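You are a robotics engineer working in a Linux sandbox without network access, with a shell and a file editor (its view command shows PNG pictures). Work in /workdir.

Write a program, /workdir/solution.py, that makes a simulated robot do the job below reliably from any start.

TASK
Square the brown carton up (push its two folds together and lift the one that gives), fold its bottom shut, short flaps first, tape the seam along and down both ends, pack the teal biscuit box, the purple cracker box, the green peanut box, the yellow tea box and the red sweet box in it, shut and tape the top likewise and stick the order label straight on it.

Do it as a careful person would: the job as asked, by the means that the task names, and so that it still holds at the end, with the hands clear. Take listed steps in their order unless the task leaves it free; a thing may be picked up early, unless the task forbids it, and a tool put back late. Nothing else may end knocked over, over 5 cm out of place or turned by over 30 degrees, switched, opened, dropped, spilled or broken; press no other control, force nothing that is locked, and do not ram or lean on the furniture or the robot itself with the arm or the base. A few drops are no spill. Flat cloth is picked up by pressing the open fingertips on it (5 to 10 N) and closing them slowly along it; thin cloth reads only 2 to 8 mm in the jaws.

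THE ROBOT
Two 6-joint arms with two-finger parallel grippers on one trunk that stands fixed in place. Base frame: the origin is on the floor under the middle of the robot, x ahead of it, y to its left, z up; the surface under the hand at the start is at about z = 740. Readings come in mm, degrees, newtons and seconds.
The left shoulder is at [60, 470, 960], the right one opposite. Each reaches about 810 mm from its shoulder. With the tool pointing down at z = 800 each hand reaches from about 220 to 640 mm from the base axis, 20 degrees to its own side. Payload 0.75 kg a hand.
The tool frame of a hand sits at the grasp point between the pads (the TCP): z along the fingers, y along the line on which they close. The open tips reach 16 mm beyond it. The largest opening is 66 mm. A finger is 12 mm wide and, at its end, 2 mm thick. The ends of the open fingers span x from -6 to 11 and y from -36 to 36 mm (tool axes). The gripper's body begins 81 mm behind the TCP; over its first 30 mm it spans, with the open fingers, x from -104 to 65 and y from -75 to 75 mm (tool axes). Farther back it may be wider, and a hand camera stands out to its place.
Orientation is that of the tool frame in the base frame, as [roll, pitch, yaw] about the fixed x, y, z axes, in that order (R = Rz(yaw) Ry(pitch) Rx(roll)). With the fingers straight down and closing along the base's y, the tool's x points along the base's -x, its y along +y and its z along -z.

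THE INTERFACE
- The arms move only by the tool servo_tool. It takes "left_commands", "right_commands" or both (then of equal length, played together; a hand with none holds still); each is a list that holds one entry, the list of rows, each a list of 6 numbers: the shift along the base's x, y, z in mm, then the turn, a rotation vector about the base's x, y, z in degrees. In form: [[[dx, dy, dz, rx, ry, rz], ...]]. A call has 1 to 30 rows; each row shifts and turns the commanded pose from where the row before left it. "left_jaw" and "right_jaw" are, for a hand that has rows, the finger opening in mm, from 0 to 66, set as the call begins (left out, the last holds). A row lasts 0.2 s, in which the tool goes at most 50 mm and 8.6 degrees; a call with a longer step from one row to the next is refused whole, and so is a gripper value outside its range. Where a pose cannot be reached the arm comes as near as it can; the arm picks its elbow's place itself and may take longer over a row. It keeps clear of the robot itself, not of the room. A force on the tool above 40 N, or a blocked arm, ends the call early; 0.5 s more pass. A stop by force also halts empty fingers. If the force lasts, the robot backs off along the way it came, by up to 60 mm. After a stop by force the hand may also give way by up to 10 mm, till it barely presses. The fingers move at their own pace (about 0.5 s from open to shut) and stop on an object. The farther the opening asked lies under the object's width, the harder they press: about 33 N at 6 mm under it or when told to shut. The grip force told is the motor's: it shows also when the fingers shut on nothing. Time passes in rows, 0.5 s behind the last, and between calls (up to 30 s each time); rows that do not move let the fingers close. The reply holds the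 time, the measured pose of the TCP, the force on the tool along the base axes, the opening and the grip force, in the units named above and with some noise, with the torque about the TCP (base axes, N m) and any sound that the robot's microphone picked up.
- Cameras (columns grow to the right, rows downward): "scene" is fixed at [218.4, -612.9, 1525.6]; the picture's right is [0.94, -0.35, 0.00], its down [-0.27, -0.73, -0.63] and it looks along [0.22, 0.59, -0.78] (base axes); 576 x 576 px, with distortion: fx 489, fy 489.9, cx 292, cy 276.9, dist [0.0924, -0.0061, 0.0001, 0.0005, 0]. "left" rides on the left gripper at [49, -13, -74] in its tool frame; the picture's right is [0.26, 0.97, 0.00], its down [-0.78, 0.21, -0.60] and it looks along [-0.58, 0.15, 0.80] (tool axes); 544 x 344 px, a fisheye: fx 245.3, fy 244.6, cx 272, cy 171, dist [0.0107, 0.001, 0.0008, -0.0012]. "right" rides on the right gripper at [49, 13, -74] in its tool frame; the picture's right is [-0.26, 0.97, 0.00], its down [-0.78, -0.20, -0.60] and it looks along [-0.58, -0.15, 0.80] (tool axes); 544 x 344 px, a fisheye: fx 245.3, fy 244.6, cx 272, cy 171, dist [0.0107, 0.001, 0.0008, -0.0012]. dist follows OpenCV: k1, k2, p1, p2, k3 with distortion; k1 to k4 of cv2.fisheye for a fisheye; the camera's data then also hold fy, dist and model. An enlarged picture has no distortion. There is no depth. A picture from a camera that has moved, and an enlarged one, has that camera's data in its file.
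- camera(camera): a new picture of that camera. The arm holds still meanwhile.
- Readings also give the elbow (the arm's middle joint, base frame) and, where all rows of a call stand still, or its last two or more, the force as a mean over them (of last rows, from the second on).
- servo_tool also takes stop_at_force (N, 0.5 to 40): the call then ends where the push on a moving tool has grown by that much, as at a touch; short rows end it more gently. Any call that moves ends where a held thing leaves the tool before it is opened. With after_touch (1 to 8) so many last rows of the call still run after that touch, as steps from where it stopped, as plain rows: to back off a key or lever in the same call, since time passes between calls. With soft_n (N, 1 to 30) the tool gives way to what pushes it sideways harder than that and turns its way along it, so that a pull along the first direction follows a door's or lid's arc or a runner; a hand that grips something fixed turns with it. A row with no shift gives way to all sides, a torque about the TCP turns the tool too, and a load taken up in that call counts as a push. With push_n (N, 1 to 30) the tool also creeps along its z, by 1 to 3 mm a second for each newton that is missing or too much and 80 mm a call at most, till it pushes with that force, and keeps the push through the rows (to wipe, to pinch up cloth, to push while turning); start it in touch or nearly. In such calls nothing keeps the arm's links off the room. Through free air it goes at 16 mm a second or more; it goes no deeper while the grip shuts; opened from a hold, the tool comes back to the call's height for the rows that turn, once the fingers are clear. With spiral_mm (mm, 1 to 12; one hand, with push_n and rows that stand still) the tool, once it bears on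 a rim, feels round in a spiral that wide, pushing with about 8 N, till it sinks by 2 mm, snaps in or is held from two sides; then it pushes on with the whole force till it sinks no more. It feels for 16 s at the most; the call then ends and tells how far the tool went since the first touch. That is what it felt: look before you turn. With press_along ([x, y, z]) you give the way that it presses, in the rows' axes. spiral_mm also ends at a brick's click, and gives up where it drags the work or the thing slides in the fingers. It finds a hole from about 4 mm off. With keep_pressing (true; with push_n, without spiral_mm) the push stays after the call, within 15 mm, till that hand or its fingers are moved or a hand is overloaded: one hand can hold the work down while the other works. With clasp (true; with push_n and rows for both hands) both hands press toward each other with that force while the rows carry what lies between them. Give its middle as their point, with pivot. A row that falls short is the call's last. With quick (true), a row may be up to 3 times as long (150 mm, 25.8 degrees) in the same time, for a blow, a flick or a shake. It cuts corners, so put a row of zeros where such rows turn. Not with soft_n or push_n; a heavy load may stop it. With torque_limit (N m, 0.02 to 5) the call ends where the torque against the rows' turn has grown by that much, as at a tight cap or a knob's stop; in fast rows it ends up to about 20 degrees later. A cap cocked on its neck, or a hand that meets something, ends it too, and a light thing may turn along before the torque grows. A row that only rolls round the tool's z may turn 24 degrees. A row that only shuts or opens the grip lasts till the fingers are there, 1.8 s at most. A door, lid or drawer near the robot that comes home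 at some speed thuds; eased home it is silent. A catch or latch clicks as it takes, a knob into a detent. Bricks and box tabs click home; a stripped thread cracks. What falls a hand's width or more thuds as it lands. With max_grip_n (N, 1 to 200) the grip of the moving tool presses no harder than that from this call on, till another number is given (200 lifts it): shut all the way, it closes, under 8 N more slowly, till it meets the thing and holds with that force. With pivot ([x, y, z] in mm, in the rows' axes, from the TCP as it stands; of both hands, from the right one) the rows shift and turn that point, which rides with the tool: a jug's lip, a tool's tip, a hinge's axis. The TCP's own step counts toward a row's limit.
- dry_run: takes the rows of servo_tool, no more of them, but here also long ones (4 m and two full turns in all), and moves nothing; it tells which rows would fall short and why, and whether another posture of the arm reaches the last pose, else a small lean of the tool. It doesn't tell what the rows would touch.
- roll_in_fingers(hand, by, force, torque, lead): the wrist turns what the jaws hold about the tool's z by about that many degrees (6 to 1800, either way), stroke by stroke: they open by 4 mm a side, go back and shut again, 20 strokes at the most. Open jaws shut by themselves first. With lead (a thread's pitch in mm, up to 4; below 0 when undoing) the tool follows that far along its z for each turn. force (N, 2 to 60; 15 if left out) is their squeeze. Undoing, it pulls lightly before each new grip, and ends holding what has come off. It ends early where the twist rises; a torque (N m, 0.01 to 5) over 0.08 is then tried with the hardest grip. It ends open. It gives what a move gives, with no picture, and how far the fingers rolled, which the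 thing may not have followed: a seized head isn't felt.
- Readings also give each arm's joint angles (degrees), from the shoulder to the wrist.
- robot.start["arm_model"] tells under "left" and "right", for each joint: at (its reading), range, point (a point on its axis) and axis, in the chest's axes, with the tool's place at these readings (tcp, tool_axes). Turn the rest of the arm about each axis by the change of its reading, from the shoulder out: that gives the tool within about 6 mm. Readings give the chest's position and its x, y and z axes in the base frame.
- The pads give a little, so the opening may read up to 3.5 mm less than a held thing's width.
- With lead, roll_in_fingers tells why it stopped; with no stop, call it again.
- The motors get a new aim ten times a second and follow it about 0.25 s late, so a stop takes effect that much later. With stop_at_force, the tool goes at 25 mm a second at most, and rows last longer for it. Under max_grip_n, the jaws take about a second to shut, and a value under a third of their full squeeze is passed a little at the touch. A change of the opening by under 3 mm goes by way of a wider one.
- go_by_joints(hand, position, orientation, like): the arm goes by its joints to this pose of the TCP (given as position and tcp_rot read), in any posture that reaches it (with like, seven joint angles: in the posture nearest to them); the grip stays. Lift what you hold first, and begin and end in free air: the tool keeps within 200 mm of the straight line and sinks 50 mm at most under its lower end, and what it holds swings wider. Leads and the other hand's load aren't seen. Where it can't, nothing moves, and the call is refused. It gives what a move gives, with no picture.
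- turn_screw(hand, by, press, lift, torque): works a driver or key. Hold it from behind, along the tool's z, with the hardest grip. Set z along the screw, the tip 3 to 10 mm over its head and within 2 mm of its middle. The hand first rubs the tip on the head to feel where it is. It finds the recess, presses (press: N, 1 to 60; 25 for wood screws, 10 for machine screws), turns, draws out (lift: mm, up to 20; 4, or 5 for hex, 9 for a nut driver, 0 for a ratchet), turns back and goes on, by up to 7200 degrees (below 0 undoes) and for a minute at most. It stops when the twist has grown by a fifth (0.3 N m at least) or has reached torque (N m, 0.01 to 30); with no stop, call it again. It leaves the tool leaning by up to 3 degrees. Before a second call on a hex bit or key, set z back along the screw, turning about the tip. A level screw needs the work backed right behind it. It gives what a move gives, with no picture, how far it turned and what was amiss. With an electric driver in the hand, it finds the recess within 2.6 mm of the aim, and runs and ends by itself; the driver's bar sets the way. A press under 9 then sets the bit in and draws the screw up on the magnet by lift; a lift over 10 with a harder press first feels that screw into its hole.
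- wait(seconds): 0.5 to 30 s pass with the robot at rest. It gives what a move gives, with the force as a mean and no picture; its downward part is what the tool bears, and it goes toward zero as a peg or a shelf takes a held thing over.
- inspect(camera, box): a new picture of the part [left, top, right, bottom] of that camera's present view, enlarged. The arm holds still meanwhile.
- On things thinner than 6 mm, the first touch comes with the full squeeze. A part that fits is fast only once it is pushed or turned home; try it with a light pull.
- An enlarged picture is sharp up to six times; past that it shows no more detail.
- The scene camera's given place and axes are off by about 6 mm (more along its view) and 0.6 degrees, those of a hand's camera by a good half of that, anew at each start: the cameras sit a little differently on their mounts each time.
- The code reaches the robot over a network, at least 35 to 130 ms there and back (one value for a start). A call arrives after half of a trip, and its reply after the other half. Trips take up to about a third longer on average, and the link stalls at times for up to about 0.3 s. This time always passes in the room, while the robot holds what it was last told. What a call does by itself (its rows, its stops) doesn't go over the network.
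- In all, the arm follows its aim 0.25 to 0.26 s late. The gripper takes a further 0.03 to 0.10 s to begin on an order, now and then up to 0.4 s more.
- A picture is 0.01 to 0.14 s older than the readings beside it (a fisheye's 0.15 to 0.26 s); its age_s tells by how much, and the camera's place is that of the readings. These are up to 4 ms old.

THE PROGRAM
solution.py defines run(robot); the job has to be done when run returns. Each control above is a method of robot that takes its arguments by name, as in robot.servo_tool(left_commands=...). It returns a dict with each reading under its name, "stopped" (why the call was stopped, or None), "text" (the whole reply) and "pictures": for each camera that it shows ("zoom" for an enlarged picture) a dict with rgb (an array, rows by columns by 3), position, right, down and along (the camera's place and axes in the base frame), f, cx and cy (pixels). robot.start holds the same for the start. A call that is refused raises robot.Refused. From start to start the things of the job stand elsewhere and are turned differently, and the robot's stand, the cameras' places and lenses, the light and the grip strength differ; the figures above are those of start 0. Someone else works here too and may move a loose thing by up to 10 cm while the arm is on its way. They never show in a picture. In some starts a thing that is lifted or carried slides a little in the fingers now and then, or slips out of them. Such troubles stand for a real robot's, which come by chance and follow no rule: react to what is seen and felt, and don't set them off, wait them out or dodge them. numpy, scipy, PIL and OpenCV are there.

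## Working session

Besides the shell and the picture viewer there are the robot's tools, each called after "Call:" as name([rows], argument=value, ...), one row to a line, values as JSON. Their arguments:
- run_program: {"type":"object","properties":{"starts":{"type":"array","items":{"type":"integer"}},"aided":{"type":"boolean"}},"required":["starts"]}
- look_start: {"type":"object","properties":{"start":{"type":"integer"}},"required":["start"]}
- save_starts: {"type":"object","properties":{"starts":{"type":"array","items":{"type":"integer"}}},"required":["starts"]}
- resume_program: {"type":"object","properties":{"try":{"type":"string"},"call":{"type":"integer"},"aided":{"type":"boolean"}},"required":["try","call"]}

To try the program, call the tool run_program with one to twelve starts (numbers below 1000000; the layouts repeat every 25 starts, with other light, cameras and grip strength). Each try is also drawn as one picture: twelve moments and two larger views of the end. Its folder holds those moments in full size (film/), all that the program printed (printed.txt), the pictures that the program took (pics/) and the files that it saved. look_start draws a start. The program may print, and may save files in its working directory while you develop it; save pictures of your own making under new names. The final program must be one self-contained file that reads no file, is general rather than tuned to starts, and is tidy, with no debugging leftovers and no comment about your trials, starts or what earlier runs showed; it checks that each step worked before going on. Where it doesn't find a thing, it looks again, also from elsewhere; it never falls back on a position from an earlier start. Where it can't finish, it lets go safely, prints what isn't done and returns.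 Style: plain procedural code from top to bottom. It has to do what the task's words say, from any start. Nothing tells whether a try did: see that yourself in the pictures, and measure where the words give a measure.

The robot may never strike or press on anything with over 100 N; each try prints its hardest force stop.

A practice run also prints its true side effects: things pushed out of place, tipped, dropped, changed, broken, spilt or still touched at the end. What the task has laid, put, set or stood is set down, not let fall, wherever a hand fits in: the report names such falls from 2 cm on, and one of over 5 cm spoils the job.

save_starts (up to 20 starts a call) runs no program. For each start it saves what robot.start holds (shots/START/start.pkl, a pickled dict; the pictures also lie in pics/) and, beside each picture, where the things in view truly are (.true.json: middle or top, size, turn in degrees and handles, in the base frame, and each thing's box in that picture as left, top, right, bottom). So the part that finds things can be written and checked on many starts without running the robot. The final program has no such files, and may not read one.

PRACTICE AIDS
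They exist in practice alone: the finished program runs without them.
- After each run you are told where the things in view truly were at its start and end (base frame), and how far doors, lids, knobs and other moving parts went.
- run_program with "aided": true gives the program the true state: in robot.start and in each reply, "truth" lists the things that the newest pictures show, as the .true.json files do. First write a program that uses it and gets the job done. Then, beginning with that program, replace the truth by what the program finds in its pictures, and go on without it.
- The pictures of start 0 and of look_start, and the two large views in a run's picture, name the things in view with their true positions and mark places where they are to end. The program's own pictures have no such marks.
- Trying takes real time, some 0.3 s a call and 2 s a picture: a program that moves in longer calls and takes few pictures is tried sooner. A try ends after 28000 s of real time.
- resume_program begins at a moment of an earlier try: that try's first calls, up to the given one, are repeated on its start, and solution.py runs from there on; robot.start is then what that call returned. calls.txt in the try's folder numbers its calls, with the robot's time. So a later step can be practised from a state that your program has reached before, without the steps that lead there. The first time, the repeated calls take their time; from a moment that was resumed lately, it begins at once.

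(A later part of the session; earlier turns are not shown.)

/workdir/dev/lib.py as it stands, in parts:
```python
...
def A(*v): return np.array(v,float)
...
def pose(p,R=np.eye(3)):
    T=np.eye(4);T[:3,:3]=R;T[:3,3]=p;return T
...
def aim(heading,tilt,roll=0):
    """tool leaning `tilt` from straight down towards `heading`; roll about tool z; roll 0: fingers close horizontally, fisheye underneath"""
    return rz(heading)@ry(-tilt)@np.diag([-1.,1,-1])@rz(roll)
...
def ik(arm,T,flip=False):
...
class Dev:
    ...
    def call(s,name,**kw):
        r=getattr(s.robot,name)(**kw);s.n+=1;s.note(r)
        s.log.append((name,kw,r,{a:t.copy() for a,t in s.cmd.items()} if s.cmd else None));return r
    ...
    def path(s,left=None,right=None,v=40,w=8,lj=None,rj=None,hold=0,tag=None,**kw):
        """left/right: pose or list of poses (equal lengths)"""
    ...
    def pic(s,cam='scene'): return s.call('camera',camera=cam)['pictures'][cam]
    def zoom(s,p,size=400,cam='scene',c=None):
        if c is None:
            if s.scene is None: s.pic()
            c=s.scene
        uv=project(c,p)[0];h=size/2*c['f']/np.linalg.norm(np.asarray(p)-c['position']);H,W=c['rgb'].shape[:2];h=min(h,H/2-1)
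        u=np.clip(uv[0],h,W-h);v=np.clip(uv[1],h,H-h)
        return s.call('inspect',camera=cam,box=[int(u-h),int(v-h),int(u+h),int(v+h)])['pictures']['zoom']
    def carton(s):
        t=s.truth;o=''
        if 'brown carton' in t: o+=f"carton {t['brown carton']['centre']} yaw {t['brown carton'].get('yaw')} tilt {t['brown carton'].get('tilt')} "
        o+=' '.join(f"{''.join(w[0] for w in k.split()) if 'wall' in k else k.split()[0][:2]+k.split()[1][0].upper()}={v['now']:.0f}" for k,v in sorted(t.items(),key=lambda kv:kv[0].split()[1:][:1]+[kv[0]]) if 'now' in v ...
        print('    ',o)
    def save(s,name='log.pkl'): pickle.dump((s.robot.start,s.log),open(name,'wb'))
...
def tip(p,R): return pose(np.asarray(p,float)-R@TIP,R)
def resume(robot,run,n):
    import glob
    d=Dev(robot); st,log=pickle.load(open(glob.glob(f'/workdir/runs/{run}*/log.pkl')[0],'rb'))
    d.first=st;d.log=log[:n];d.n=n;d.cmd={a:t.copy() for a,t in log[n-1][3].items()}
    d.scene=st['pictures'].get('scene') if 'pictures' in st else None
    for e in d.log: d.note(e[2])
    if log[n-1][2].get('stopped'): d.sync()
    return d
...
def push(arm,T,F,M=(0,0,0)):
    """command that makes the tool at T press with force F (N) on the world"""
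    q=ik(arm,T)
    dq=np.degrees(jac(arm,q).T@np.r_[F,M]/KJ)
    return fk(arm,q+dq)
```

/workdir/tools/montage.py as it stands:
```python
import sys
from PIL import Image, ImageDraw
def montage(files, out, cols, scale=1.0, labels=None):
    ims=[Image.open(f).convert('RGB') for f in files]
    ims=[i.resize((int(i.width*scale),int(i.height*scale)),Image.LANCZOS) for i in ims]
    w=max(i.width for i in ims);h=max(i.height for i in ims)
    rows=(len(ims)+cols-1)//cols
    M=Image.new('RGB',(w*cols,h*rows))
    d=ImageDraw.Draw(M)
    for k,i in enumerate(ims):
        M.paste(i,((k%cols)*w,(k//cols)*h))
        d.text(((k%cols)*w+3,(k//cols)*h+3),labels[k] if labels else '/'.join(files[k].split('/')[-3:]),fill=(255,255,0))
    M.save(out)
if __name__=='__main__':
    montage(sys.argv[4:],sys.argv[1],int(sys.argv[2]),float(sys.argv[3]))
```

Call:
resume_program(try="010_start2", call=20, aided=true)

```text
start 2: the program ran to its end; ended at 54 s after 18 calls; force stops 0; side effects: none; picture: runs/012_start2/film.png
truly, at the start (base frame, mm): brown carton middle [434.0, 50.0, 742.0], turned -90.0 degrees; teal biscuit box middle [359.0, 225.0, 758.0], turned 2.0 degrees; brown carton inside top [384.0, 50.0, 818.0], turned -90.0 degrees; purple cracker box middle [319.0, 326.0, 760.0], turned 175.0 degrees; green peanut box middle [509.0, 253.0, 757.0], turned -135.0 degrees; yellow tea box middle [667.0, 123.0, 761.0], turned 96.0 degrees; red sweet box middle [606.0, 313.0, 753.0], turned -93.0 degrees; order label middle [649.0, -145.0, 815.0], turned -90.0 degrees; brown carton back bottom flap middle [340.0, -100.0, 751.0], turned to 0.0 degrees (shut 90.0, open 0.0); brown carton front bottom flap middle [340.0, 50.0, 742.0],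 turned to 0.0 degrees (shut 90.0, open 0.0); brown carton back wall middle [434.0, -100.0, 751.0], turned to 178.0 degrees (shut 90.0, open 0.0); brown carton left bottom flap middle [344.0, 85.0, 748.0], turned to 0.0 degrees (shut 90.0, open 0.0); brown carton left wall middle [434.0, 85.0, 748.0], turned to 2.0 degrees (shut 90.0, open 0.0); brown carton back top flap middle [528.0, -100.0, 751.0], turned to 0.0 degrees (shut 90.0, open 0.0); brown carton front top flap middle [528.0, 50.0, 742.0], turned to 0.0 degrees (shut 90.0, open 0.0); brown carton left top flap middle [524.0, 85.0, 748.0], turned to 0.0 degrees (shut 90.0, open 0.0)
truly, at the end (base frame, mm): brown carton middle [430.0, 91.0, 742.0], turned -90.0 degrees; teal biscuit box middle [356.0, 229.0, 758.0], turned 2.0 degrees; brown carton inside top [380.0, 91.0, 818.0], turned -90.0 degrees; purple cracker box middle [319.0, 326.0, 760.0], turned 175.0 degrees; green peanut box middle [509.0, 253.0, 757.0], turned -135.0 degrees; yellow tea box middle [667.0, 123.0, 761.0], turned 96.0 degrees; red sweet box middle [606.0, 313.0, 753.0], turned -93.0 degrees; order label middle [649.0, -145.0, 815.0], turned -90.0 degrees; red tape gun middle [473.0, -316.0, 769.0], turned 2.0 degrees; brown carton left wall middle [430.0, 132.0, 774.0], turned to 22.4 degrees (shut 90.0, open 0.0); brown carton left bottom flap middle [340.0, 133.0, 774.0], turned to 0.1 degrees (shut 90.0, open 0.0); brown carton right wall middle [429.0, -89.0, 771.0], turned to 22.4 degrees (shut 90.0, open 0.0); brown carton right bottom flap middle [339.0, -88.0, 770.0], turned to 0.0 degrees (shut 90.0, open 0.0); brown carton left top flap middle [520.0, 132.0, 774.0], turned to 0.0 degrees (shut 90.0, open 0.0);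 brown carton back wall middle [429.0, -48.0, 803.0], turned to 157.6 degrees (shut 90.0, open 0.0); brown carton back bottom flap middle [335.0, -47.0, 803.0], turned to 0.1 degrees (shut 90.0, open 0.0)
truly, parts that move: brown carton back bottom flap turns from 90 (shut) to 0 (open) degrees: 0 at the start, 0 to 0.1 on the way, 0.1 at the end; brown carton front bottom flap turns from 90 (shut) to 0 (open) degrees: 0 at the start, 0 to 0.1 on the way, 0.1 at the end; brown carton back wall turns from 90 (shut) to 0 (open) degrees: 178 at the start, 110.5 to 178 on the way, 157.6 at the end; brown carton left bottom flap turns from 90 (shut) to 0 (open) degrees: 0 at the start, 0 to 0.1 on the way, 0.1 at the end; brown carton left wall turns from 90 (shut) to 0 (open) degrees: 2 at the start, 2 to 69.5 on the way, 22.4 at the end; brown carton back top flap turns from 90 (shut) to 0 (open) degrees: 0 at the start, 0 to 0 on the way, 0 at the end; brown carton front top flap turns from 90 (shut) to 0 (open) degrees: 0 at the start, 0 to 0 on the way, 0 at the end; brown carton left top flap turns from 90 (shut) to 0 (open) degrees: 0 at the start, 0 to 0 on the way, 0 at the end
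3.1  8.3  8. ] w0.0 |R p[ 427.5 -195.9  885.2] e[-0.1 -5.1 -3. ] er[-0.   1.6  0.4] F[ 7.5  1.3 -2.3] w0.0
     carton [442.0, -16.0, 744.0] yaw -94.0 tilt 1 baB=0 frB=0 leB=0 riB=-0 leT=0 bw=110 lw=70 rw=70
[27] th85 t=33.2 |L p[432.9  67.5 756.5] e[1.7 9.2 0.4] er[-0.3  0.1  0.7] F[-2.2  5.5  5. ] w0.0 |R p[ 429.3 -194.3  888.6] e[ 0.6 -3.6 -0.6] er[0.  0.9 0.6] F[ 5.   1.  -1.5] w0.0
     carton [437.0, -38.0, 777.0] yaw -95.0 tilt 16 baB=0 leB=0 riB=-0 baT=0 leT=0 bw=129 lw=51 rw=51
     carton [437.0, -38.0, 778.0] yaw -95.0 tilt 16 baB=0 leB=0 riB=-0 baT=0 leT=0 bw=129 lw=51 rw=51
[29] th95 t=34.8 |L p[427.2  85.5 757.7] e[ -4.    7.2 -13.4] er[1.  1.1 0.3] F[ 6.2 -5.3 -9.3] w0.0 |R p[ 424.4 -173.2  881.9] e[-4.3 -5.3  0.3] er[0.2 1.1 0.8] F[-6.3 -6.3  2.6] w0.0
     carton [431.0, -18.0, 782.0] yaw -96.0 tilt 19 baB=0 leB=0 riB=-0 baT=0 leT=0 bw=134 lw=46 rw=46
[30] th105 t=36.6 |L p[427.8 113.6 771. ] e[ -3.4   5.3 -12.1] er[0.8 1.  0.2] F[ 5.6 -4.4 -9.1] w0.0 |R p[ 425.2 -152.8  875.5] e[-3.5 -5.9  0.6] er[0.1 1.2 0.8] F[-6.8 -4.6  3.7] w0.0
     carton [428.0, 8.0, 790.0] yaw -97.0 tilt 18 baB=0 leB=0 riB=-0 baT=0 leT=0 bw=136 lw=44 rw=44
[31] th115 t=38.3 |L p[427.9 143.2 783.8] e[ -3.3   4.9 -11.3] er[0.7 1.  0.1] F[ 6.2 -4.9 -8.8] w0.0 |R p[ 425.6 -134.3  865.5] e[-3.1 -6.5  0.8] er[0.2 1.3 0.6] F[-4.9 -5.2  3.7] w0.0
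     carton [427.0, 37.0, 794.0] yaw -97.0 tilt 15 baB=0 leB=0 riB=-0 baT=0 leT=0 bw=136 lw=44 rw=44
[32] th125 t=39.7 |L p[428.9 164.3 792.6] e[ -2.3   6.  -10.5] er[0.5 1.1 0.4] F[ 6.6 -3.8 -8.8] w0.0 |R p[ 426.8 -118.4  852.4] e[-1.9 -7.1  0.7] er[0.1 1.4 0.3] F[-5.  -6.1  4.6] w0.0
     carton [430.0, 57.0, 797.0] yaw -97.0 tilt 13 baB=0 leB=0 riB=-0 baT=0 leT=0 bw=136 lw=44 rw=44
[33] th135 t=41.1 |L p[429.1 184.2 800.8] e[ -2.1   5.9 -10.3] er[0.5 1.1 0.5] F[ 7.2 -2.6 -8.2] w0.0 |R p[ 427.6 -105.1  836.8] e[-1.1 -7.4  0.4] er[0.1 1.4 0.3] F[-5.9 -6.4  2.8] w0.0
     carton [430.0, 77.0, 795.0] yaw -97.0 tilt 11 baB=0 leB=0 riB=-0 baT=0 leT=0 bw=134 lw=46 rw=46
     carton [430.0, 77.0, 795.0] yaw -97.0 tilt 11 baB=0 leB=0 riB=-0 baT=0 leT=0 bw=134 lw=46 rw=46
[36] back t=48.4 |L p[395.  288.3 911.6] e[-0.2  0.  -1.5] er[-0.4  0.5 -0.2] F[ 5.3 -2.3 -3.5] w0.0 |R p[ 393.3 -288.1  911. ] e[-3.4  0.9 -2.1] er[0.6 1.5 0.7] F[ 6.9  1.8 -3.8] w0.0
     carton [430.0, 91.0, 742.0] yaw -90.0 tilt 0 baB=0 leB=0 riB=0 leT=0 bw=158 lw=22 rw=22
     carton [430.0, 91.0, 742.0] yaw -90.0 tilt 0 baB=0 leB=0 riB=0 leT=0 bw=158 lw=22 rw=22
```

```bash
cd /workdir; R=$(ls -d runs/*/ | tail -1); grep -v "^\[" $R/printed.txt | head -12; python3 tools/montage.py view/m.png 3 0.8 $R/pics/*zoom.png
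```

```text
     carton [437.0, 53.0, 742.0] yaw -91.0 tilt 0 baB=0 leB=0 riB=-0 leT=0 bw=154 lw=26 rw=26
     carton [437.0, 53.0, 742.0] yaw -90.0 tilt 0 baB=0 frB=0 leB=0 riB=-0 leT=0 bw=145 lw=35 rw=35
     carton [442.0, 36.0, 744.0] yaw -92.0 tilt 1 baB=0 frB=0 leB=0 riB=-0 leT=0 bw=135 lw=45 rw=45
     carton [446.0, 18.0, 747.0] yaw -94.0 tilt 3 baB=0 frB=0 leB=0 riB=-0 leT=0 bw=126 lw=54 rw=54
     carton [446.0, 4.0, 745.0] yaw -94.0 tilt 2 baB=0 frB=0 leB=0 riB=-0 leT=0 bw=121 lw=59 rw=59
     carton [442.0, -16.0, 744.0] yaw -94.0 tilt 1 baB=0 frB=0 leB=0 riB=-0 leT=0 bw=110 lw=70 rw=70
     carton [437.0, -38.0, 777.0] yaw -95.0 tilt 16 baB=0 leB=0 riB=-0 baT=0 leT=0 bw=129 lw=51 rw=51
     carton [437.0, -38.0, 778.0] yaw -95.0 tilt 16 baB=0 leB=0 riB=-0 baT=0 leT=0 bw=129 lw=51 rw=51
     carton [431.0, -18.0, 782.0] yaw -96.0 tilt 19 baB=0 leB=0 riB=-0 baT=0 leT=0 bw=134 lw=46 rw=46
     carton [428.0, 8.0, 790.0] yaw -97.0 tilt 18 baB=0 leB=0 riB=-0 baT=0 leT=0 bw=136 lw=44 rw=44
     carton [427.0, 37.0, 794.0] yaw -97.0 tilt 15 baB=0 leB=0 riB=-0 baT=0 leT=0 bw=136 lw=44 rw=44
     carton [430.0, 57.0, 797.0] yaw -97.0 tilt 13 baB=0 leB=0 riB=-0 baT=0 leT=0 bw=136 lw=44 rw=44
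```

View /workdir/view/m.png

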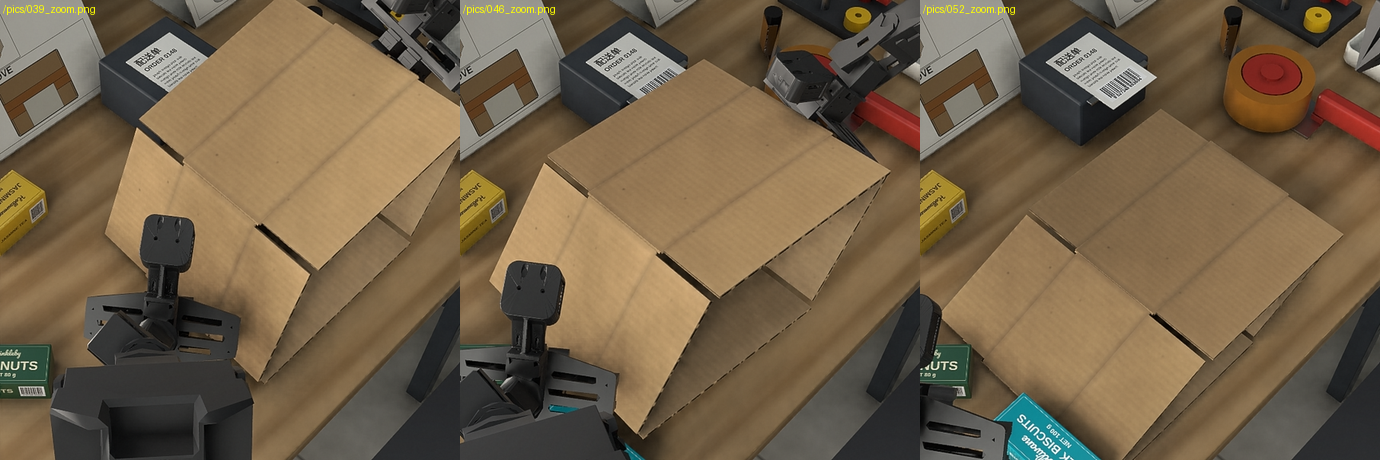

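```bash
cd /workdir
cat > solution.py <<'E'
import sys;sys.path.insert(0,'/workdir/dev')
from lib import *
def run(robot):
    d=resume(robot,'006',1)
    W=40
    def hook(p,tilt):
        R=aim(90,tilt,-90); s=-np.sign(R[1,1]); return pose(p-R@A(2.5,s*W/2,16),R)
    print(ik('right',hook(A(434,-220,742),20)))
    RL=aim(-60,12)
    d.path(left=tip(A(436,174,770),RL),right=hook(A(436,-222,770),20),rj=W,tag='above');d.pic()
    d.path(left=push('left',tip(A(436,174,742),RL),A(0,0,-3)),right=push('right',hook(A(436,-222,742),20),A(0,0,-3)),v=5,hold=1,tag='dn')
    for f in (5,15):
        d.path(left=push('left',tip(A(436,161,742),RL),A(0,-f,-6)),right=push('right',hook(A(436,-208,742),20),A(0,f,-3)),v=8,hold=1,tag=f'f{f}');d.carton()
    d.zoom(A(434,-210,760),200)
    def C(th,yA): t=np.radians(th);return A(436,yA-220-150*np.cos(t)+(0 if th<60 else -(th-60)*0.45),742+150*np.sin(t)-min(12,th*.5))
    for th,f,yA,tl,tr in ((10,15,161,12,20),(20,15,161,12,22),(35,6,160,15,26),(45,4,135,25,30),(55,3,112,33,30),(65,2,90,40,30),(75,2,70,45,30),(85,2,50,45,30),(92,2,50,45,30)):
        d.path(left=push('left',tip(A(436,yA,743),aim(-60,tl)),A(0,-f,-6 if f>5 else 0)),right=push('right',hook(C(th,yA),tr),A(0,f,0 if th<60 else -(th-60)/6)),v=8,hold=1,tag=f'th{th}');d.carton()
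    d.zoom(A(434,-25,800),500)
    d.save()
    d.path(left=[tip(A(420,120,790),aim(-60,45)),tip(A(400,280,900),aim(-60,45))],tag='away');d.carton()
    for th in (105,120,135):
        d.path(right=push('right',hook(C(th,50),30),A(0,2,-6)),v=8,hold=1,tag=f'th{th}');d.carton()
    d.zoom(A(434,-25,800),500);d.carton()
    for th in (120,100,85,70):
        d.path(right=hook(C(th,50)+A(0,0,8),30),v=10,tag=f'th{th}');d.carton()
    d.path(right=hook(A(400,-280,950),30),tag='off')
    d.zoom(A(434,-25,800),500);d.carton();d.call('wait',seconds=5);d.carton()
    d.save()
E
```

```text
(no output)
```

Call:
resume_program(try="006_start2", call=1, aided=true)

```text
start 2: the program ran to its end; ended at 48 s after 28 calls; force stops 0; side effects: none; picture: runs/013_start2/film.png
truly, at the start (base frame, mm): brown carton middle [434.0, 50.0, 742.0], turned -90.0 degrees; teal biscuit box middle [359.0, 225.0, 758.0], turned 2.0 degrees; brown carton inside top [384.0, 50.0, 818.0], turned -90.0 degrees; purple cracker box middle [319.0, 326.0, 760.0], turned 175.0 degrees; green peanut box middle [509.0, 253.0, 757.0], turned -135.0 degrees; yellow tea box middle [667.0, 123.0, 761.0], turned 96.0 degrees; red sweet box middle [606.0, 313.0, 753.0], turned -93.0 degrees; order label middle [649.0, -145.0, 815.0], turned -90.0 degrees; brown carton back bottom flap middle [340.0, -100.0, 751.0], turned to 0.0 degrees (shut 90.0, open 0.0); brown carton front bottom flap middle [340.0, 50.0, 742.0], turned to 0.0 degrees (shut 90.0, open 0.0); brown carton back wall middle [434.0, -100.0, 751.0], turned to 178.0 degrees (shut 90.0, open 0.0); brown carton left bottom flap middle [344.0, 85.0, 748.0], turned to 0.0 degrees (shut 90.0, open 0.0);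 brown carton left wall middle [434.0, 85.0, 748.0], turned to 2.0 degrees (shut 90.0, open 0.0); brown carton back top flap middle [528.0, -100.0, 751.0], turned to 0.0 degrees (shut 90.0, open 0.0); brown carton front top flap middle [528.0, 50.0, 742.0], turned to 0.0 degrees (shut 90.0, open 0.0); brown carton left top flap middle [524.0, 85.0, 748.0], turned to 0.0 degrees (shut 90.0, open 0.0)
truly, at the end (base frame, mm): brown carton middle [440.0, 60.0, 742.0], turned -88.0 degrees; teal biscuit box middle [360.0, 240.0, 758.0], turned 2.0 degrees; brown carton inside top [390.0, 59.0, 818.0], turned -88.0 degrees; purple cracker box middle [319.0, 326.0, 760.0], turned 175.0 degrees; green peanut box middle [512.0, 263.0, 757.0], turned -137.0 degrees; yellow tea box middle [667.0, 123.0, 761.0], turned 96.0 degrees; red sweet box middle [606.0, 313.0, 753.0], turned -93.0 degrees; order label middle [649.0, -145.0, 815.0], turned -90.0 degrees; red tape gun middle [473.0, -316.0, 769.0], turned 2.0 degrees; brown carton right bottom flap middle [355.0, -127.0, 744.0], turned to -0.0 degrees (shut 90.0, open 0.0); brown carton right wall middle [445.0, -125.0, 744.0], turned to 2.0 degrees (shut 90.0, open 0.0); brown carton left wall middle [439.0, 95.0, 748.0], turned to 2.0 degrees (shut 90.0, open 0.0); brown carton left bottom flap middle [349.0, 93.0, 748.0], turned to -0.2 degrees (shut 90.0, open 0.0); brown carton back bottom flap middle [350.0, -92.0, 751.0], turned to 0.4 degrees (shut 90.0, open 0.0); brown carton back wall middle [444.0, -90.0, 751.0], turned to 178.0 degrees (shut 90.0, open 0.0); brown carton left top flap middle [529.0, 98.0, 748.0], turned to 0.1 degrees (shut 90.0, open 0.0)
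truly, parts that move: brown carton back bottom flap turns from 90 (shut) to 0 (open) degrees: 0 at the start, 0 to 0.4 on the way, 0.4 at the end; brown carton front bottom flap turns from 90 (shut) to 0 (open) degrees: 0 at the start, 0 to 0.7 on the way, 0.3 at the end; brown carton back wall turns from 90 (shut) to 0 (open) degrees: 178 at the start, 178 to 178 on the way, 178 at the end; brown carton left bottom flap turns from 90 (shut) to 0 (open) degrees: 0 at the start, -0.4 to 0 on the way, -0.2 at the end; brown carton left wall turns from 90 (shut) to 0 (open) degrees: 2 at the start, 2 to 2 on the way, 2 at the end; brown carton back top flap turns from 90 (shut) to 0 (open) degrees: 0 at the start, 0 to 0.4 on the way, 0.4 at the end; brown carton front top flap turns from 90 (shut) to 0 (open) degrees: 0 at the start, 0 to 0 on the way, -0 at the end; brown carton left top flap turns from 90 (shut) to 0 (open) degrees: 0 at the start, 0 to 0.1 on the way, 0.1 at the end
-19.3   0.6] er[-0.  -0.  -3.7] F[ -4.9 -10.9   5.2] w41.3
     carton [461.0, 2.0, 793.0] yaw -92.0 tilt 28 baB=0 frB=1 leB=-0 baT=0 frT=-0 leT=0 bw=178 lw=2
[18] away t=28.8 |L p[399.7 286.  914.4] e[ 4.5 -2.3  1.3] er[-0.2 -0.3  0.1] F[ 6.4 -2.1 -3.5] w0.0
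     carton [436.0, 23.0, 793.0] yaw -89.0 tilt 28 baB=0 frB=1 leB=-0 baT=0 frT=-0 bw=178 lw=2
[19] th105 t=30.4 |R p[ 428.9 -139.2  892.9] e[1.9 0.5 2.9] er[ 0.5 -0.  -0.9] F[-7.6 -7.3  3.2] w41.3
     carton [437.0, 51.0, 791.0] yaw -89.0 tilt 27 baB=0 frB=1 leB=-0 baT=0 frT=-0 bw=178 lw=2
[20] th120 t=32.6 |R p[ 431.  -108.9  882.5] e[4.5 1.6 8. ] er[ 1.3 -0.3 -1.4] F[-5.  -7.2  5.8] w42.7
     carton [439.0, 85.0, 788.0] yaw -89.0 tilt 25 baB=0 frB=1 leB=-0 baT=0 frT=-0 bw=178 lw=2
[21] th135 t=34.4 |R p[435.9 -84.9 868.1] e[ 9.9  1.6 17.8] er[ 2.4 -0.6 -1.9] F[-5.6 -8.7 13. ] w44.9
     carton [443.0, 113.0, 783.0] yaw -89.0 tilt 22 baB=0 frB=1 leB=-0 baT=0 frT=-0 leT=0 bw=178 lw=2
     carton [443.0, 113.0, 783.0] yaw -89.0 tilt 22 baB=0 frB=1 leB=-0 baT=0 frT=-0 leT=0 bw=178 lw=2
[23] th120 t=36.5 |R p[ 432.7 -105.   888.1] e[-0.8  7.7 -3.7] er[ 0.5  0.6 -0.8] F[ 8.   6.7 -2.8] w41.5
     carton [440.0, 87.0, 790.0] yaw -89.0 tilt 26 baB=0 frB=1 leB=-0 baT=0 frT=-0 bw=178 lw=2
[24] th100 t=38.3 |R p[ 432.7 -142.5  904.5] e[-0.8 10.1 -5.1] er[ 0.1  0.8 -0.8] F[-7.5 -5.4  0.2] w40.1 STOP stopped in row 5 (right hand): the held thing left the tool; the commanded pose is now the measured one >>stopped in row 5 (right hand): the held thing left the tool; the commanded pose is now the measured one
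     carton [439.0, 64.0, 789.0] yaw -89.0 tilt 26 baB=0 frB=1 leB=-0 baT=0 frT=-0 bw=178 lw=2
[25] th85 t=39.9 |R p[ 437.  -180.9  905.2] e[ 3.5  4.1 -6.1] er[-0.1  0.3  0.1] F[ 9.4  5.3 -3.1] w39.8
     carton [440.0, 60.0, 742.0] yaw -88.0 tilt 0 baB=0 leB=-0 baT=0 leT=0 bw=178 lw=2
[26] th70 t=41.3 |R p[ 436.  -204.1  900.5] e[ 2.5 12.4 -2.3] er[-0.3  0.4 -0.2] F[ 8.7  4.7 -3.1] w39.8 >>right hand out of reach, approached as far as the arm can: row 4 (row 4: joint 6 at its end (1 is at the shoulder); short by 9.0 mm and 1.0 degrees)
     carton [440.0, 60.0, 742.0] yaw -88.0 tilt 0 baB=0 leB=-0 baT=0 leT=0 bw=178 lw=2
[27] off t=42.4 |R p[ 400.6 -254.3  975.3] e[ 3.1 16.4  1.4] er[ 0.  -0.  -0.1] F[ 8.9  3.4 -1.2] w39.8
     carton [440.0, 60.0, 742.0] yaw -88.0 tilt 0 baB=0 frB=0 leB=-0 baT=0 leT=0 bw=178 lw=2
     carton [440.0, 60.0, 742.0] yaw -88.0 tilt 0 baB=0 frB=0 leB=-0 baT=0 leT=0 bw=178 lw=2
```

```bash
cd /workdir; R=$(ls -d runs/*/ | tail -1); grep -v "^\[" $R/printed.txt | head -14; python3 tools/montage.py view/m.png 4 0.7 $R/pics/*zoom.png
```

```text
     carton [434.0, 48.0, 742.0] yaw -90.0 tilt 0 baB=0 frB=0 leB=0 baT=0 leT=0 bw=178 lw=2
     carton [434.0, 48.0, 742.0] yaw -89.0 tilt 0 baB=0 frB=0 leB=0 baT=0 leT=0 bw=178 lw=2
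     carton [433.0, 47.0, 745.0] yaw -90.0 tilt 1 baB=0 frB=0 leB=0 baT=0 leT=0 bw=178 lw=2
     carton [434.0, 49.0, 751.0] yaw -90.0 tilt 4 baB=0 frB=0 leB=0 baT=0 leT=0 bw=178 lw=2
     carton [442.0, 53.0, 761.0] yaw -90.0 tilt 9 baB=0 frB=0 leB=0 baT=0 frT=0 leT=0 bw=178 lw=2
     carton [446.0, 37.0, 777.0] yaw -91.0 tilt 19 baB=0 frB=1 leB=-0 baT=0 frT=0 leT=0 bw=178 lw=2
     carton [445.0, 32.0, 779.0] yaw -91.0 tilt 20 baB=0 frB=1 leB=-0 baT=0 frT=0 leT=0 bw=178 lw=2
     carton [448.0, 23.0, 784.0] yaw -91.0 tilt 23 baB=0 frB=1 leB=-0 baT=0 frT=-0 leT=0 bw=178 lw=2
     carton [453.0, 10.0, 788.0] yaw -92.0 tilt 25 baB=0 frB=1 leB=-0 baT=0 frT=-0 leT=0 bw=178 lw=2
     carton [459.0, 1.0, 789.0] yaw -93.0 tilt 25 baB=0 frB=1 leB=-0 baT=0 frT=-0 leT=0 bw=178 lw=2
     carton [461.0, 2.0, 793.0] yaw -92.0 tilt 28 baB=0 frB=1 leB=-0 baT=0 frT=-0 leT=0 bw=178 lw=2
     carton [436.0, 23.0, 793.0] yaw -89.0 tilt 28 baB=0 frB=1 leB=-0 baT=0 frT=-0 bw=178 lw=2
     carton [437.0, 51.0, 791.0] yaw -89.0 tilt 27 baB=0 frB=1 leB=-0 baT=0 frT=-0 bw=178 lw=2
     carton [439.0, 85.0, 788.0] yaw -89.0 tilt 25 baB=0 frB=1 leB=-0 baT=0 frT=-0 bw=178 lw=2
```

View /workdir/view/m.png

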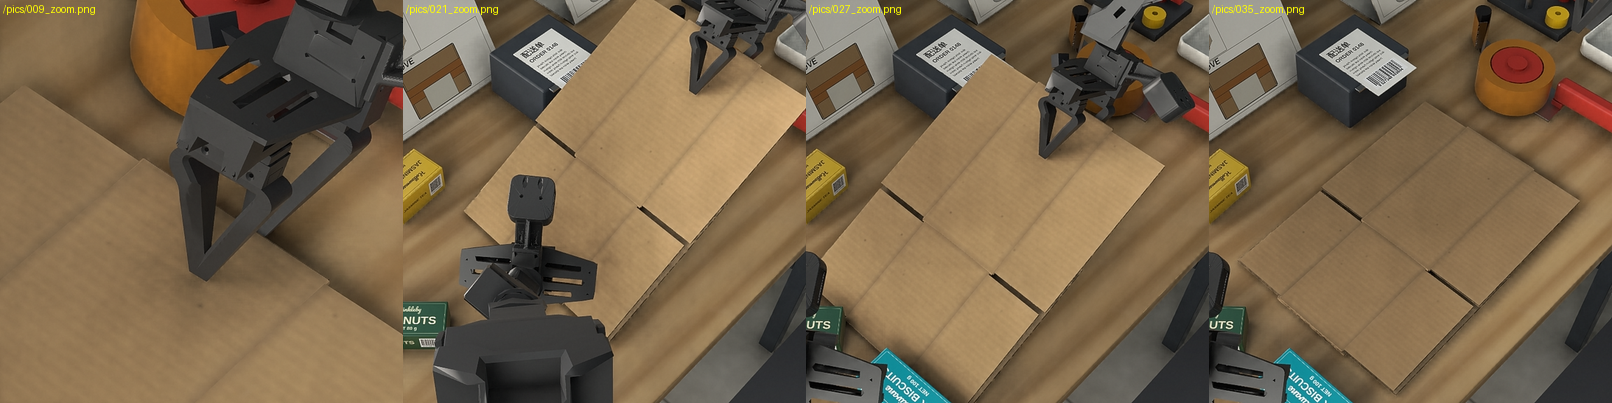

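```bash
cd /workdir
cat >> dev/lib.py <<'E'
def wall(d):
    t=d.truth
    for k in ('left wall','right wall'):
        if k in t: return t[k]['now']
    return 180-t['back wall']['now']
E
cat > solution.py <<'E'
import sys;sys.path.insert(0,'/workdir/dev')
from lib import *
def run(robot):
    d=resume(robot,'010',20)
    def C(th,yA,r=146): t=np.radians(th);return A(432,yA-220-r*np.cos(t),742+r*np.sin(t))
    for th,f,yA,tl,tr in ((28,10,163,12,10),(35,6,160,15,8),(45,4,135,25,5),(55,3,112,33,0),(65,3,90,40,0),(75,3,70,45,0),(85,2,50,45,0),(95,2,50,45,0)):
        d.path(left=push('left',tip(A(436,yA,743),aim(-60,tl)),A(0,-f,-6 if f>5 else 0)),right=push('right',tip(C(th,yA)+A(0,0,-(th-28)*.15),aim(70,tr)),A(0,f,0)),v=8,hold=1);d.carton()
    d.zoom(A(434,-25,800),500);d.carton();d.save()
    for th in (80,65,50,35):
        d.path(right=tip(C(th,50,155)+A(0,0,-12),aim(70,0)),v=8);d.carton()
    d.path(right=tip(A(400,-330,900),aim(70,0)),tag='off');d.carton()
    d.call('wait',seconds=5);d.zoom(A(434,-25,800),500);d.carton()
    d.save()
E
```

```text
(no output)
```

Call:
resume_program(try="010_start2", call=20, aided=true)

```text
start 2: the program ran to its end; ended at 49 s after 16 calls; force stops 0; side effects: order box left is still touched; picture: runs/014_start2/film.png
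truly, at the start (base frame, mm): brown carton middle [434.0, 50.0, 742.0], turned -90.0 degrees; teal biscuit box middle [359.0, 225.0, 758.0], turned 2.0 degrees; brown carton inside top [384.0, 50.0, 818.0], turned -90.0 degrees; purple cracker box middle [319.0, 326.0, 760.0], turned 175.0 degrees; green peanut box middle [509.0, 253.0, 757.0], turned -135.0 degrees; yellow tea box middle [667.0, 123.0, 761.0], turned 96.0 degrees; red sweet box middle [606.0, 313.0, 753.0], turned -93.0 degrees; order label middle [649.0, -145.0, 815.0], turned -90.0 degrees; brown carton back bottom flap middle [340.0, -100.0, 751.0], turned to 0.0 degrees (shut 90.0, open 0.0); brown carton front bottom flap middle [340.0, 50.0, 742.0], turned to 0.0 degrees (shut 90.0, open 0.0); brown carton back wall middle [434.0, -100.0, 751.0], turned to 178.0 degrees (shut 90.0, open 0.0); brown carton left bottom flap middle [344.0, 85.0, 748.0], turned to 0.0 degrees (shut 90.0, open 0.0); brown carton left wall middle [434.0, 85.0, 748.0], turned to 2.0 degrees (shut 90.0, open 0.0); brown carton back top flap middle [528.0, -100.0, 751.0], turned to 0.0 degrees (shut 90.0, open 0.0); brown carton front top flap middle [528.0, 50.0, 742.0], turned to 0.0 degrees (shut 90.0, open 0.0); brown carton left top flap middle [524.0, 85.0, 748.0], turned to 0.0 degrees (shut 90.0, open 0.0)
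truly, at the end (base frame, mm): brown carton middle [438.0, -50.0, 744.0], turned -90.0 degrees; teal biscuit box middle [356.0, 227.0, 758.0], turned 3.0 degrees; brown carton inside top [388.0, -51.0, 820.0], turned -90.0 degrees; purple cracker box middle [319.0, 326.0, 760.0], turned 175.0 degrees; green peanut box middle [509.0, 253.0, 757.0], turned -135.0 degrees; yellow tea box middle [667.0, 123.0, 761.0], turned 96.0 degrees; red sweet box middle [606.0, 313.0, 753.0], turned -93.0 degrees; order label middle [649.0, -145.0, 815.0], turned -90.0 degrees; brown carton left wall middle [438.0, -3.0, 787.0], turned to 31.6 degrees (shut 90.0, open 0.0); brown carton left bottom flap middle [348.0, -3.0, 787.0], turned to 1.4 degrees (shut 90.0, open 0.0); brown carton left top flap middle [528.0, -4.0, 788.0], turned to 0.0 degrees (shut 90.0, open 0.0); brown carton front bottom flap middle [344.0, -49.0, 744.0], turned to 0.1 degrees (shut 90.0, open 0.0); brown carton front top flap middle [531.0, -50.0, 744.0], turned to 0.0 degrees (shut 90.0, open 0.0); brown carton right wall middle [436.0, -225.0, 780.0], turned to 31.6 degrees (shut 90.0, open 0.0); red tape gun middle [473.0, -316.0, 769.0], turned 2.0 degrees; brown carton right bottom flap middle [346.0, -224.0, 780.0], turned to -0.0 degrees (shut 90.0, open 0.0)
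truly, parts that move: brown carton back bottom flap turns from 90 (shut) to 0 (open) degrees: 0 at the start, 0 to 0 on the way, 0 at the end; brown carton front bottom flap turns from 90 (shut) to 0 (open) degrees: 0 at the start, 0 to 0.1 on the way, 0.1 at the end; brown carton back wall turns from 90 (shut) to 0 (open) degrees: 178 at the start, 95.2 to 178 on the way, 148.4 at the end; brown carton left bottom flap turns from 90 (shut) to 0 (open) degrees: 0 at the start, 0 to 4.2 on the way, 1.4 at the end; brown carton left wall turns from 90 (shut) to 0 (open) degrees: 2 at the start, 2 to 84.8 on the way, 31.6 at the end; brown carton back top flap turns from 90 (shut) to 0 (open) degrees: 0 at the start, 0 to 0 on the way, 0 at the end; brown carton front top flap turns from 90 (shut) to 0 (open) degrees: 0 at the start, 0 to 0 on the way, 0 at the end; brown carton left top flap turns from 90 (shut) to 0 (open) degrees: 0 at the start, 0 to 0 on the way, 0 at the end
     carton [438.0, 53.0, 742.0] yaw -90.0 tilt 0 baB=0 leB=0 riB=-0 leT=0 bw=151 lw=29 rw=29
     carton [438.0, 52.0, 742.0] yaw -90.0 tilt 0 baB=0 frB=0 leB=0 riB=-0 leT=0 bw=145 lw=35 rw=35
     carton [443.0, 36.0, 744.0] yaw -92.0 tilt 1 baB=0 frB=0 leB=0 riB=-0 leT=0 bw=138 lw=42 rw=42
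     carton [443.0, 11.0, 747.0] yaw -92.0 tilt 3 baB=0 frB=0 leB=0 riB=-0 leT=0 bw=123 lw=57 rw=57
     carton [447.0, 3.0, 745.0] yaw -94.0 tilt 2 baB=0 frB=0 leB=0 riB=-0 leT=0 bw=121 lw=59 rw=59
     carton [448.0, -10.0, 744.0] yaw -94.0 tilt 1 baB=0 frB=0 leB=0 riB=-0 leT=0 bw=114 lw=66 rw=66
     carton [451.0, -23.0, 744.0] yaw -95.0 tilt 1 baB=0 frB=0 leB=0 riB=-0 leT=0 bw=106 lw=74 rw=74
     carton [451.0, -26.0, 745.0] yaw -95.0 tilt 2 baB=0 frB=0 leB=4 riB=-0 leT=0 bw=95 lw=85 rw=85
     carton [451.0, -26.0, 745.0] yaw -95.0 tilt 2 baB=0 frB=0 leB=4 riB=-0 leT=0 bw=95 lw=85 rw=85
     carton [448.0, -32.0, 744.0] yaw -94.0 tilt 1 baB=0 frB=0 leB=1 riB=-0 leT=0 bw=108 lw=72 rw=72
     carton [440.0, -46.0, 744.0] yaw -91.0 tilt 1 baB=0 leB=1 riB=-0 leT=0 bw=117 lw=63 rw=63
     carton [438.0, -49.0, 744.0] yaw -90.0 tilt 1 baB=0 leB=1 riB=-0 leT=0 bw=133 lw=47 rw=47
     carton [438.0, -49.0, 744.0] yaw -90.0 tilt 1 baB=0 leB=1 riB=-0 leT=0 bw=148 lw=32 rw=32
[34] off t=43.2 |R p[ 399.4 -326.2  914.5] e[-1.5  1.5 -1.5] er[0.6 1.8 0. ] F[ 8.3  2.8 -1.7] w0.0
     carton [437.0, -49.0, 744.0] yaw -90.0 tilt 1 frB=0 leB=1 riB=-0 frT=0 leT=0 lw=32 rw=32
     carton [438.0, -50.0, 744.0] yaw -90.0 tilt 1 frB=0 leB=1 riB=-0 frT=0 leT=0 lw=32 rw=32
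```

```bash
cd /workdir; R=$(ls -d runs/*/ | tail -1); python3 tools/montage.py view/m.png 4 0.7 $R/pics/*zoom.png
```

```text
(no output)
```

View /workdir/view/m.png

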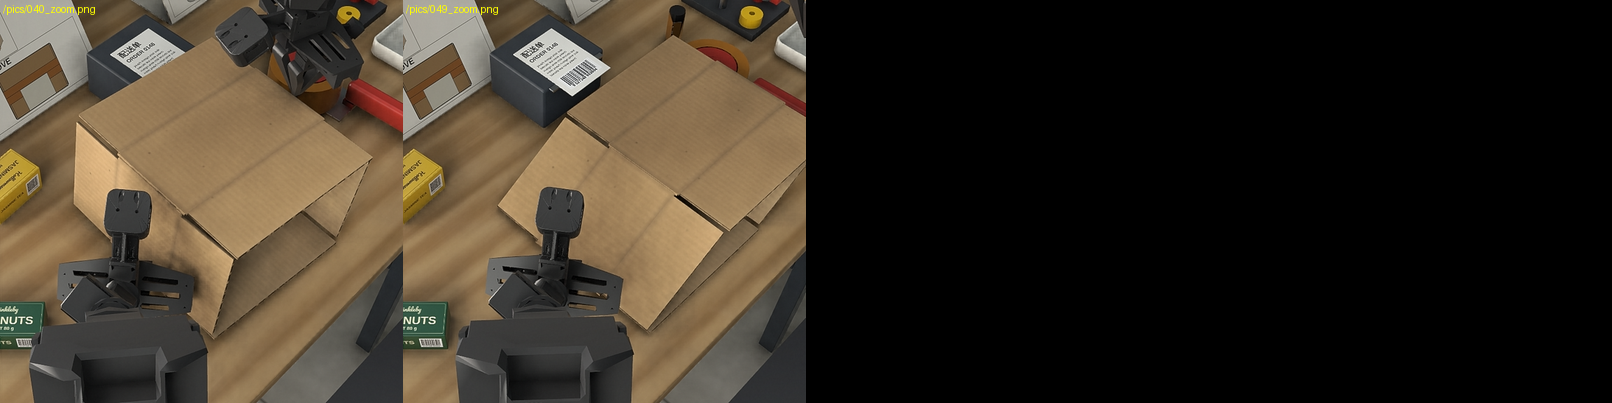

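```bash
cd /workdir
cat > solution.py <<'E'
import sys;sys.path.insert(0,'/workdir/dev')
from lib import *
def run(robot):
    d=resume(robot,'014',29)
    def C(th,yA,r=146): t=np.radians(th);return A(432,yA-220-r*np.cos(t),742+r*np.sin(t))
    d.call('wait',seconds=30);d.carton()
    for th in (80,65,50,35):
        d.path(right=tip(C(th,50,155)+A(0,0,-12),aim(70,0)),v=8);d.carton()
    d.path(right=tip(A(400,-330,900),aim(70,0)),tag='off');d.carton()
    d.call('wait',seconds=5);d.zoom(A(434,-25,800),500);d.carton()
    d.save()
E
```

```text
(no output)
```

Call:
resume_program(try="014_start2", call=29, aided=true)

```text
start 2: the program ran to its end; ended at 79 s after 8 calls; force stops 0; side effects: order box left is still touched; picture: runs/015_start2/film.png
truly, at the start (base frame, mm): brown carton middle [434.0, 50.0, 742.0], turned -90.0 degrees; teal biscuit box middle [359.0, 225.0, 758.0], turned 2.0 degrees; brown carton inside top [384.0, 50.0, 818.0], turned -90.0 degrees; purple cracker box middle [319.0, 326.0, 760.0], turned 175.0 degrees; green peanut box middle [509.0, 253.0, 757.0], turned -135.0 degrees; yellow tea box middle [667.0, 123.0, 761.0], turned 96.0 degrees; red sweet box middle [606.0, 313.0, 753.0], turned -93.0 degrees; order label middle [649.0, -145.0, 815.0], turned -90.0 degrees; brown carton back bottom flap middle [340.0, -100.0, 751.0], turned to 0.0 degrees (shut 90.0, open 0.0); brown carton front bottom flap middle [340.0, 50.0, 742.0], turned to 0.0 degrees (shut 90.0, open 0.0); brown carton back wall middle [434.0, -100.0, 751.0], turned to 178.0 degrees (shut 90.0, open 0.0); brown carton left bottom flap middle [344.0, 85.0, 748.0], turned to 0.0 degrees (shut 90.0, open 0.0); brown carton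 left wall middle [434.0, 85.0, 748.0], turned to 2.0 degrees (shut 90.0, open 0.0); brown carton back top flap middle [528.0, -100.0, 751.0], turned to 0.0 degrees (shut 90.0, open 0.0); brown carton front top flap middle [528.0, 50.0, 742.0], turned to 0.0 degrees (shut 90.0, open 0.0); brown carton left top flap middle [524.0, 85.0, 748.0], turned to 0.0 degrees (shut 90.0, open 0.0)
truly, at the end (base frame, mm): brown carton middle [438.0, -51.0, 744.0], turned -90.0 degrees; teal biscuit box middle [356.0, 227.0, 758.0], turned 3.0 degrees; brown carton inside top [388.0, -53.0, 820.0], turned -90.0 degrees; purple cracker box middle [319.0, 326.0, 760.0], turned 175.0 degrees; green peanut box middle [509.0, 253.0, 757.0], turned -135.0 degrees; yellow tea box middle [667.0, 123.0, 761.0], turned 96.0 degrees; red sweet box middle [606.0, 313.0, 753.0], turned -93.0 degrees; order label middle [649.0, -145.0, 815.0], turned -90.0 degrees; brown carton left wall middle [438.0, 1.0, 795.0], turned to 38.9 degrees (shut 90.0, open 0.0); brown carton left bottom flap middle [348.0, 0.0, 795.0], turned to 1.4 degrees (shut 90.0, open 0.0); brown carton left top flap middle [528.0, 1.0, 795.0], turned to 0.0 degrees (shut 90.0, open 0.0); brown carton front bottom flap middle [344.0, -51.0, 744.0], turned to 0.1 degrees (shut 90.0, open 0.0); brown carton front top flap middle [532.0, -51.0, 744.0], turned to 0.0 degrees (shut 90.0, open 0.0); brown carton right bottom flap middle [349.0, -222.0, 788.0], turned to -0.0 degrees (shut 90.0, open 0.0); red tape gun middle [473.0, -316.0, 769.0], turned 2.0 degrees; brown carton back wall middle [438.0, -169.0, 840.0], turned to 141.1 degrees (shut 90.0, open 0.0)
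truly, parts that move: brown carton back bottom flap turns from 90 (shut) to 0 (open) degrees: 0 at the start, 0 to 0 on the way, 0 at the end; brown carton front bottom flap turns from 90 (shut) to 0 (open) degrees: 0 at the start, 0 to 0.1 on the way, 0.1 at the end; brown carton back wall turns from 90 (shut) to 0 (open) degrees: 178 at the start, 93.5 to 178 on the way, 141.1 at the end; brown carton left bottom flap turns from 90 (shut) to 0 (open) degrees: 0 at the start, 0 to 5.3 on the way, 1.4 at the end; brown carton left wall turns from 90 (shut) to 0 (open) degrees: 2 at the start, 2 to 86.5 on the way, 38.9 at the end; brown carton back top flap turns from 90 (shut) to 0 (open) degrees: 0 at the start, 0 to 0 on the way, 0 at the end; brown carton front top flap turns from 90 (shut) to 0 (open) degrees: 0 at the start, 0 to 0 on the way, 0 at the end; brown carton left top flap turns from 90 (shut) to 0 (open) degrees: 0 at the start, 0 to 0 on the way, 0 at the end
     carton [451.0, -29.0, 745.0] yaw -94.0 tilt 2 baB=0 frB=0 leB=5 riB=-0 leT=0 bw=94 lw=86 rw=86
     carton [443.0, -43.0, 744.0] yaw -91.0 tilt 1 baB=0 frB=0 leB=1 riB=-0 leT=0 bw=103 lw=77 rw=77
     carton [440.0, -47.0, 744.0] yaw -90.0 tilt 1 baB=0 leB=1 riB=-0 leT=0 bw=116 lw=64 rw=64
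     carton [440.0, -47.0, 744.0] yaw -91.0 tilt 1 baB=0 leB=1 riB=-0 leT=0 bw=133 lw=47 rw=47
     carton [440.0, -48.0, 744.0] yaw -91.0 tilt 1 frB=0 leB=1 riB=-0 leT=0 bw=140 lw=40 rw=40
[35] off t=73.7 |R p[ 399.5 -326.3  914.6] e[-1.4  1.4 -1.4] er[0.6 1.7 0.1] F[ 7.7  4.  -2.9] w0.0
     carton [438.0, -51.0, 744.0] yaw -90.0 tilt 1 frB=0 leB=1 riB=-0 frT=0 leT=0 lw=39 rw=39
     carton [438.0, -51.0, 744.0] yaw -90.0 tilt 1 frB=0 leB=1 riB=-0 frT=0 leT=0 lw=39 rw=39
```

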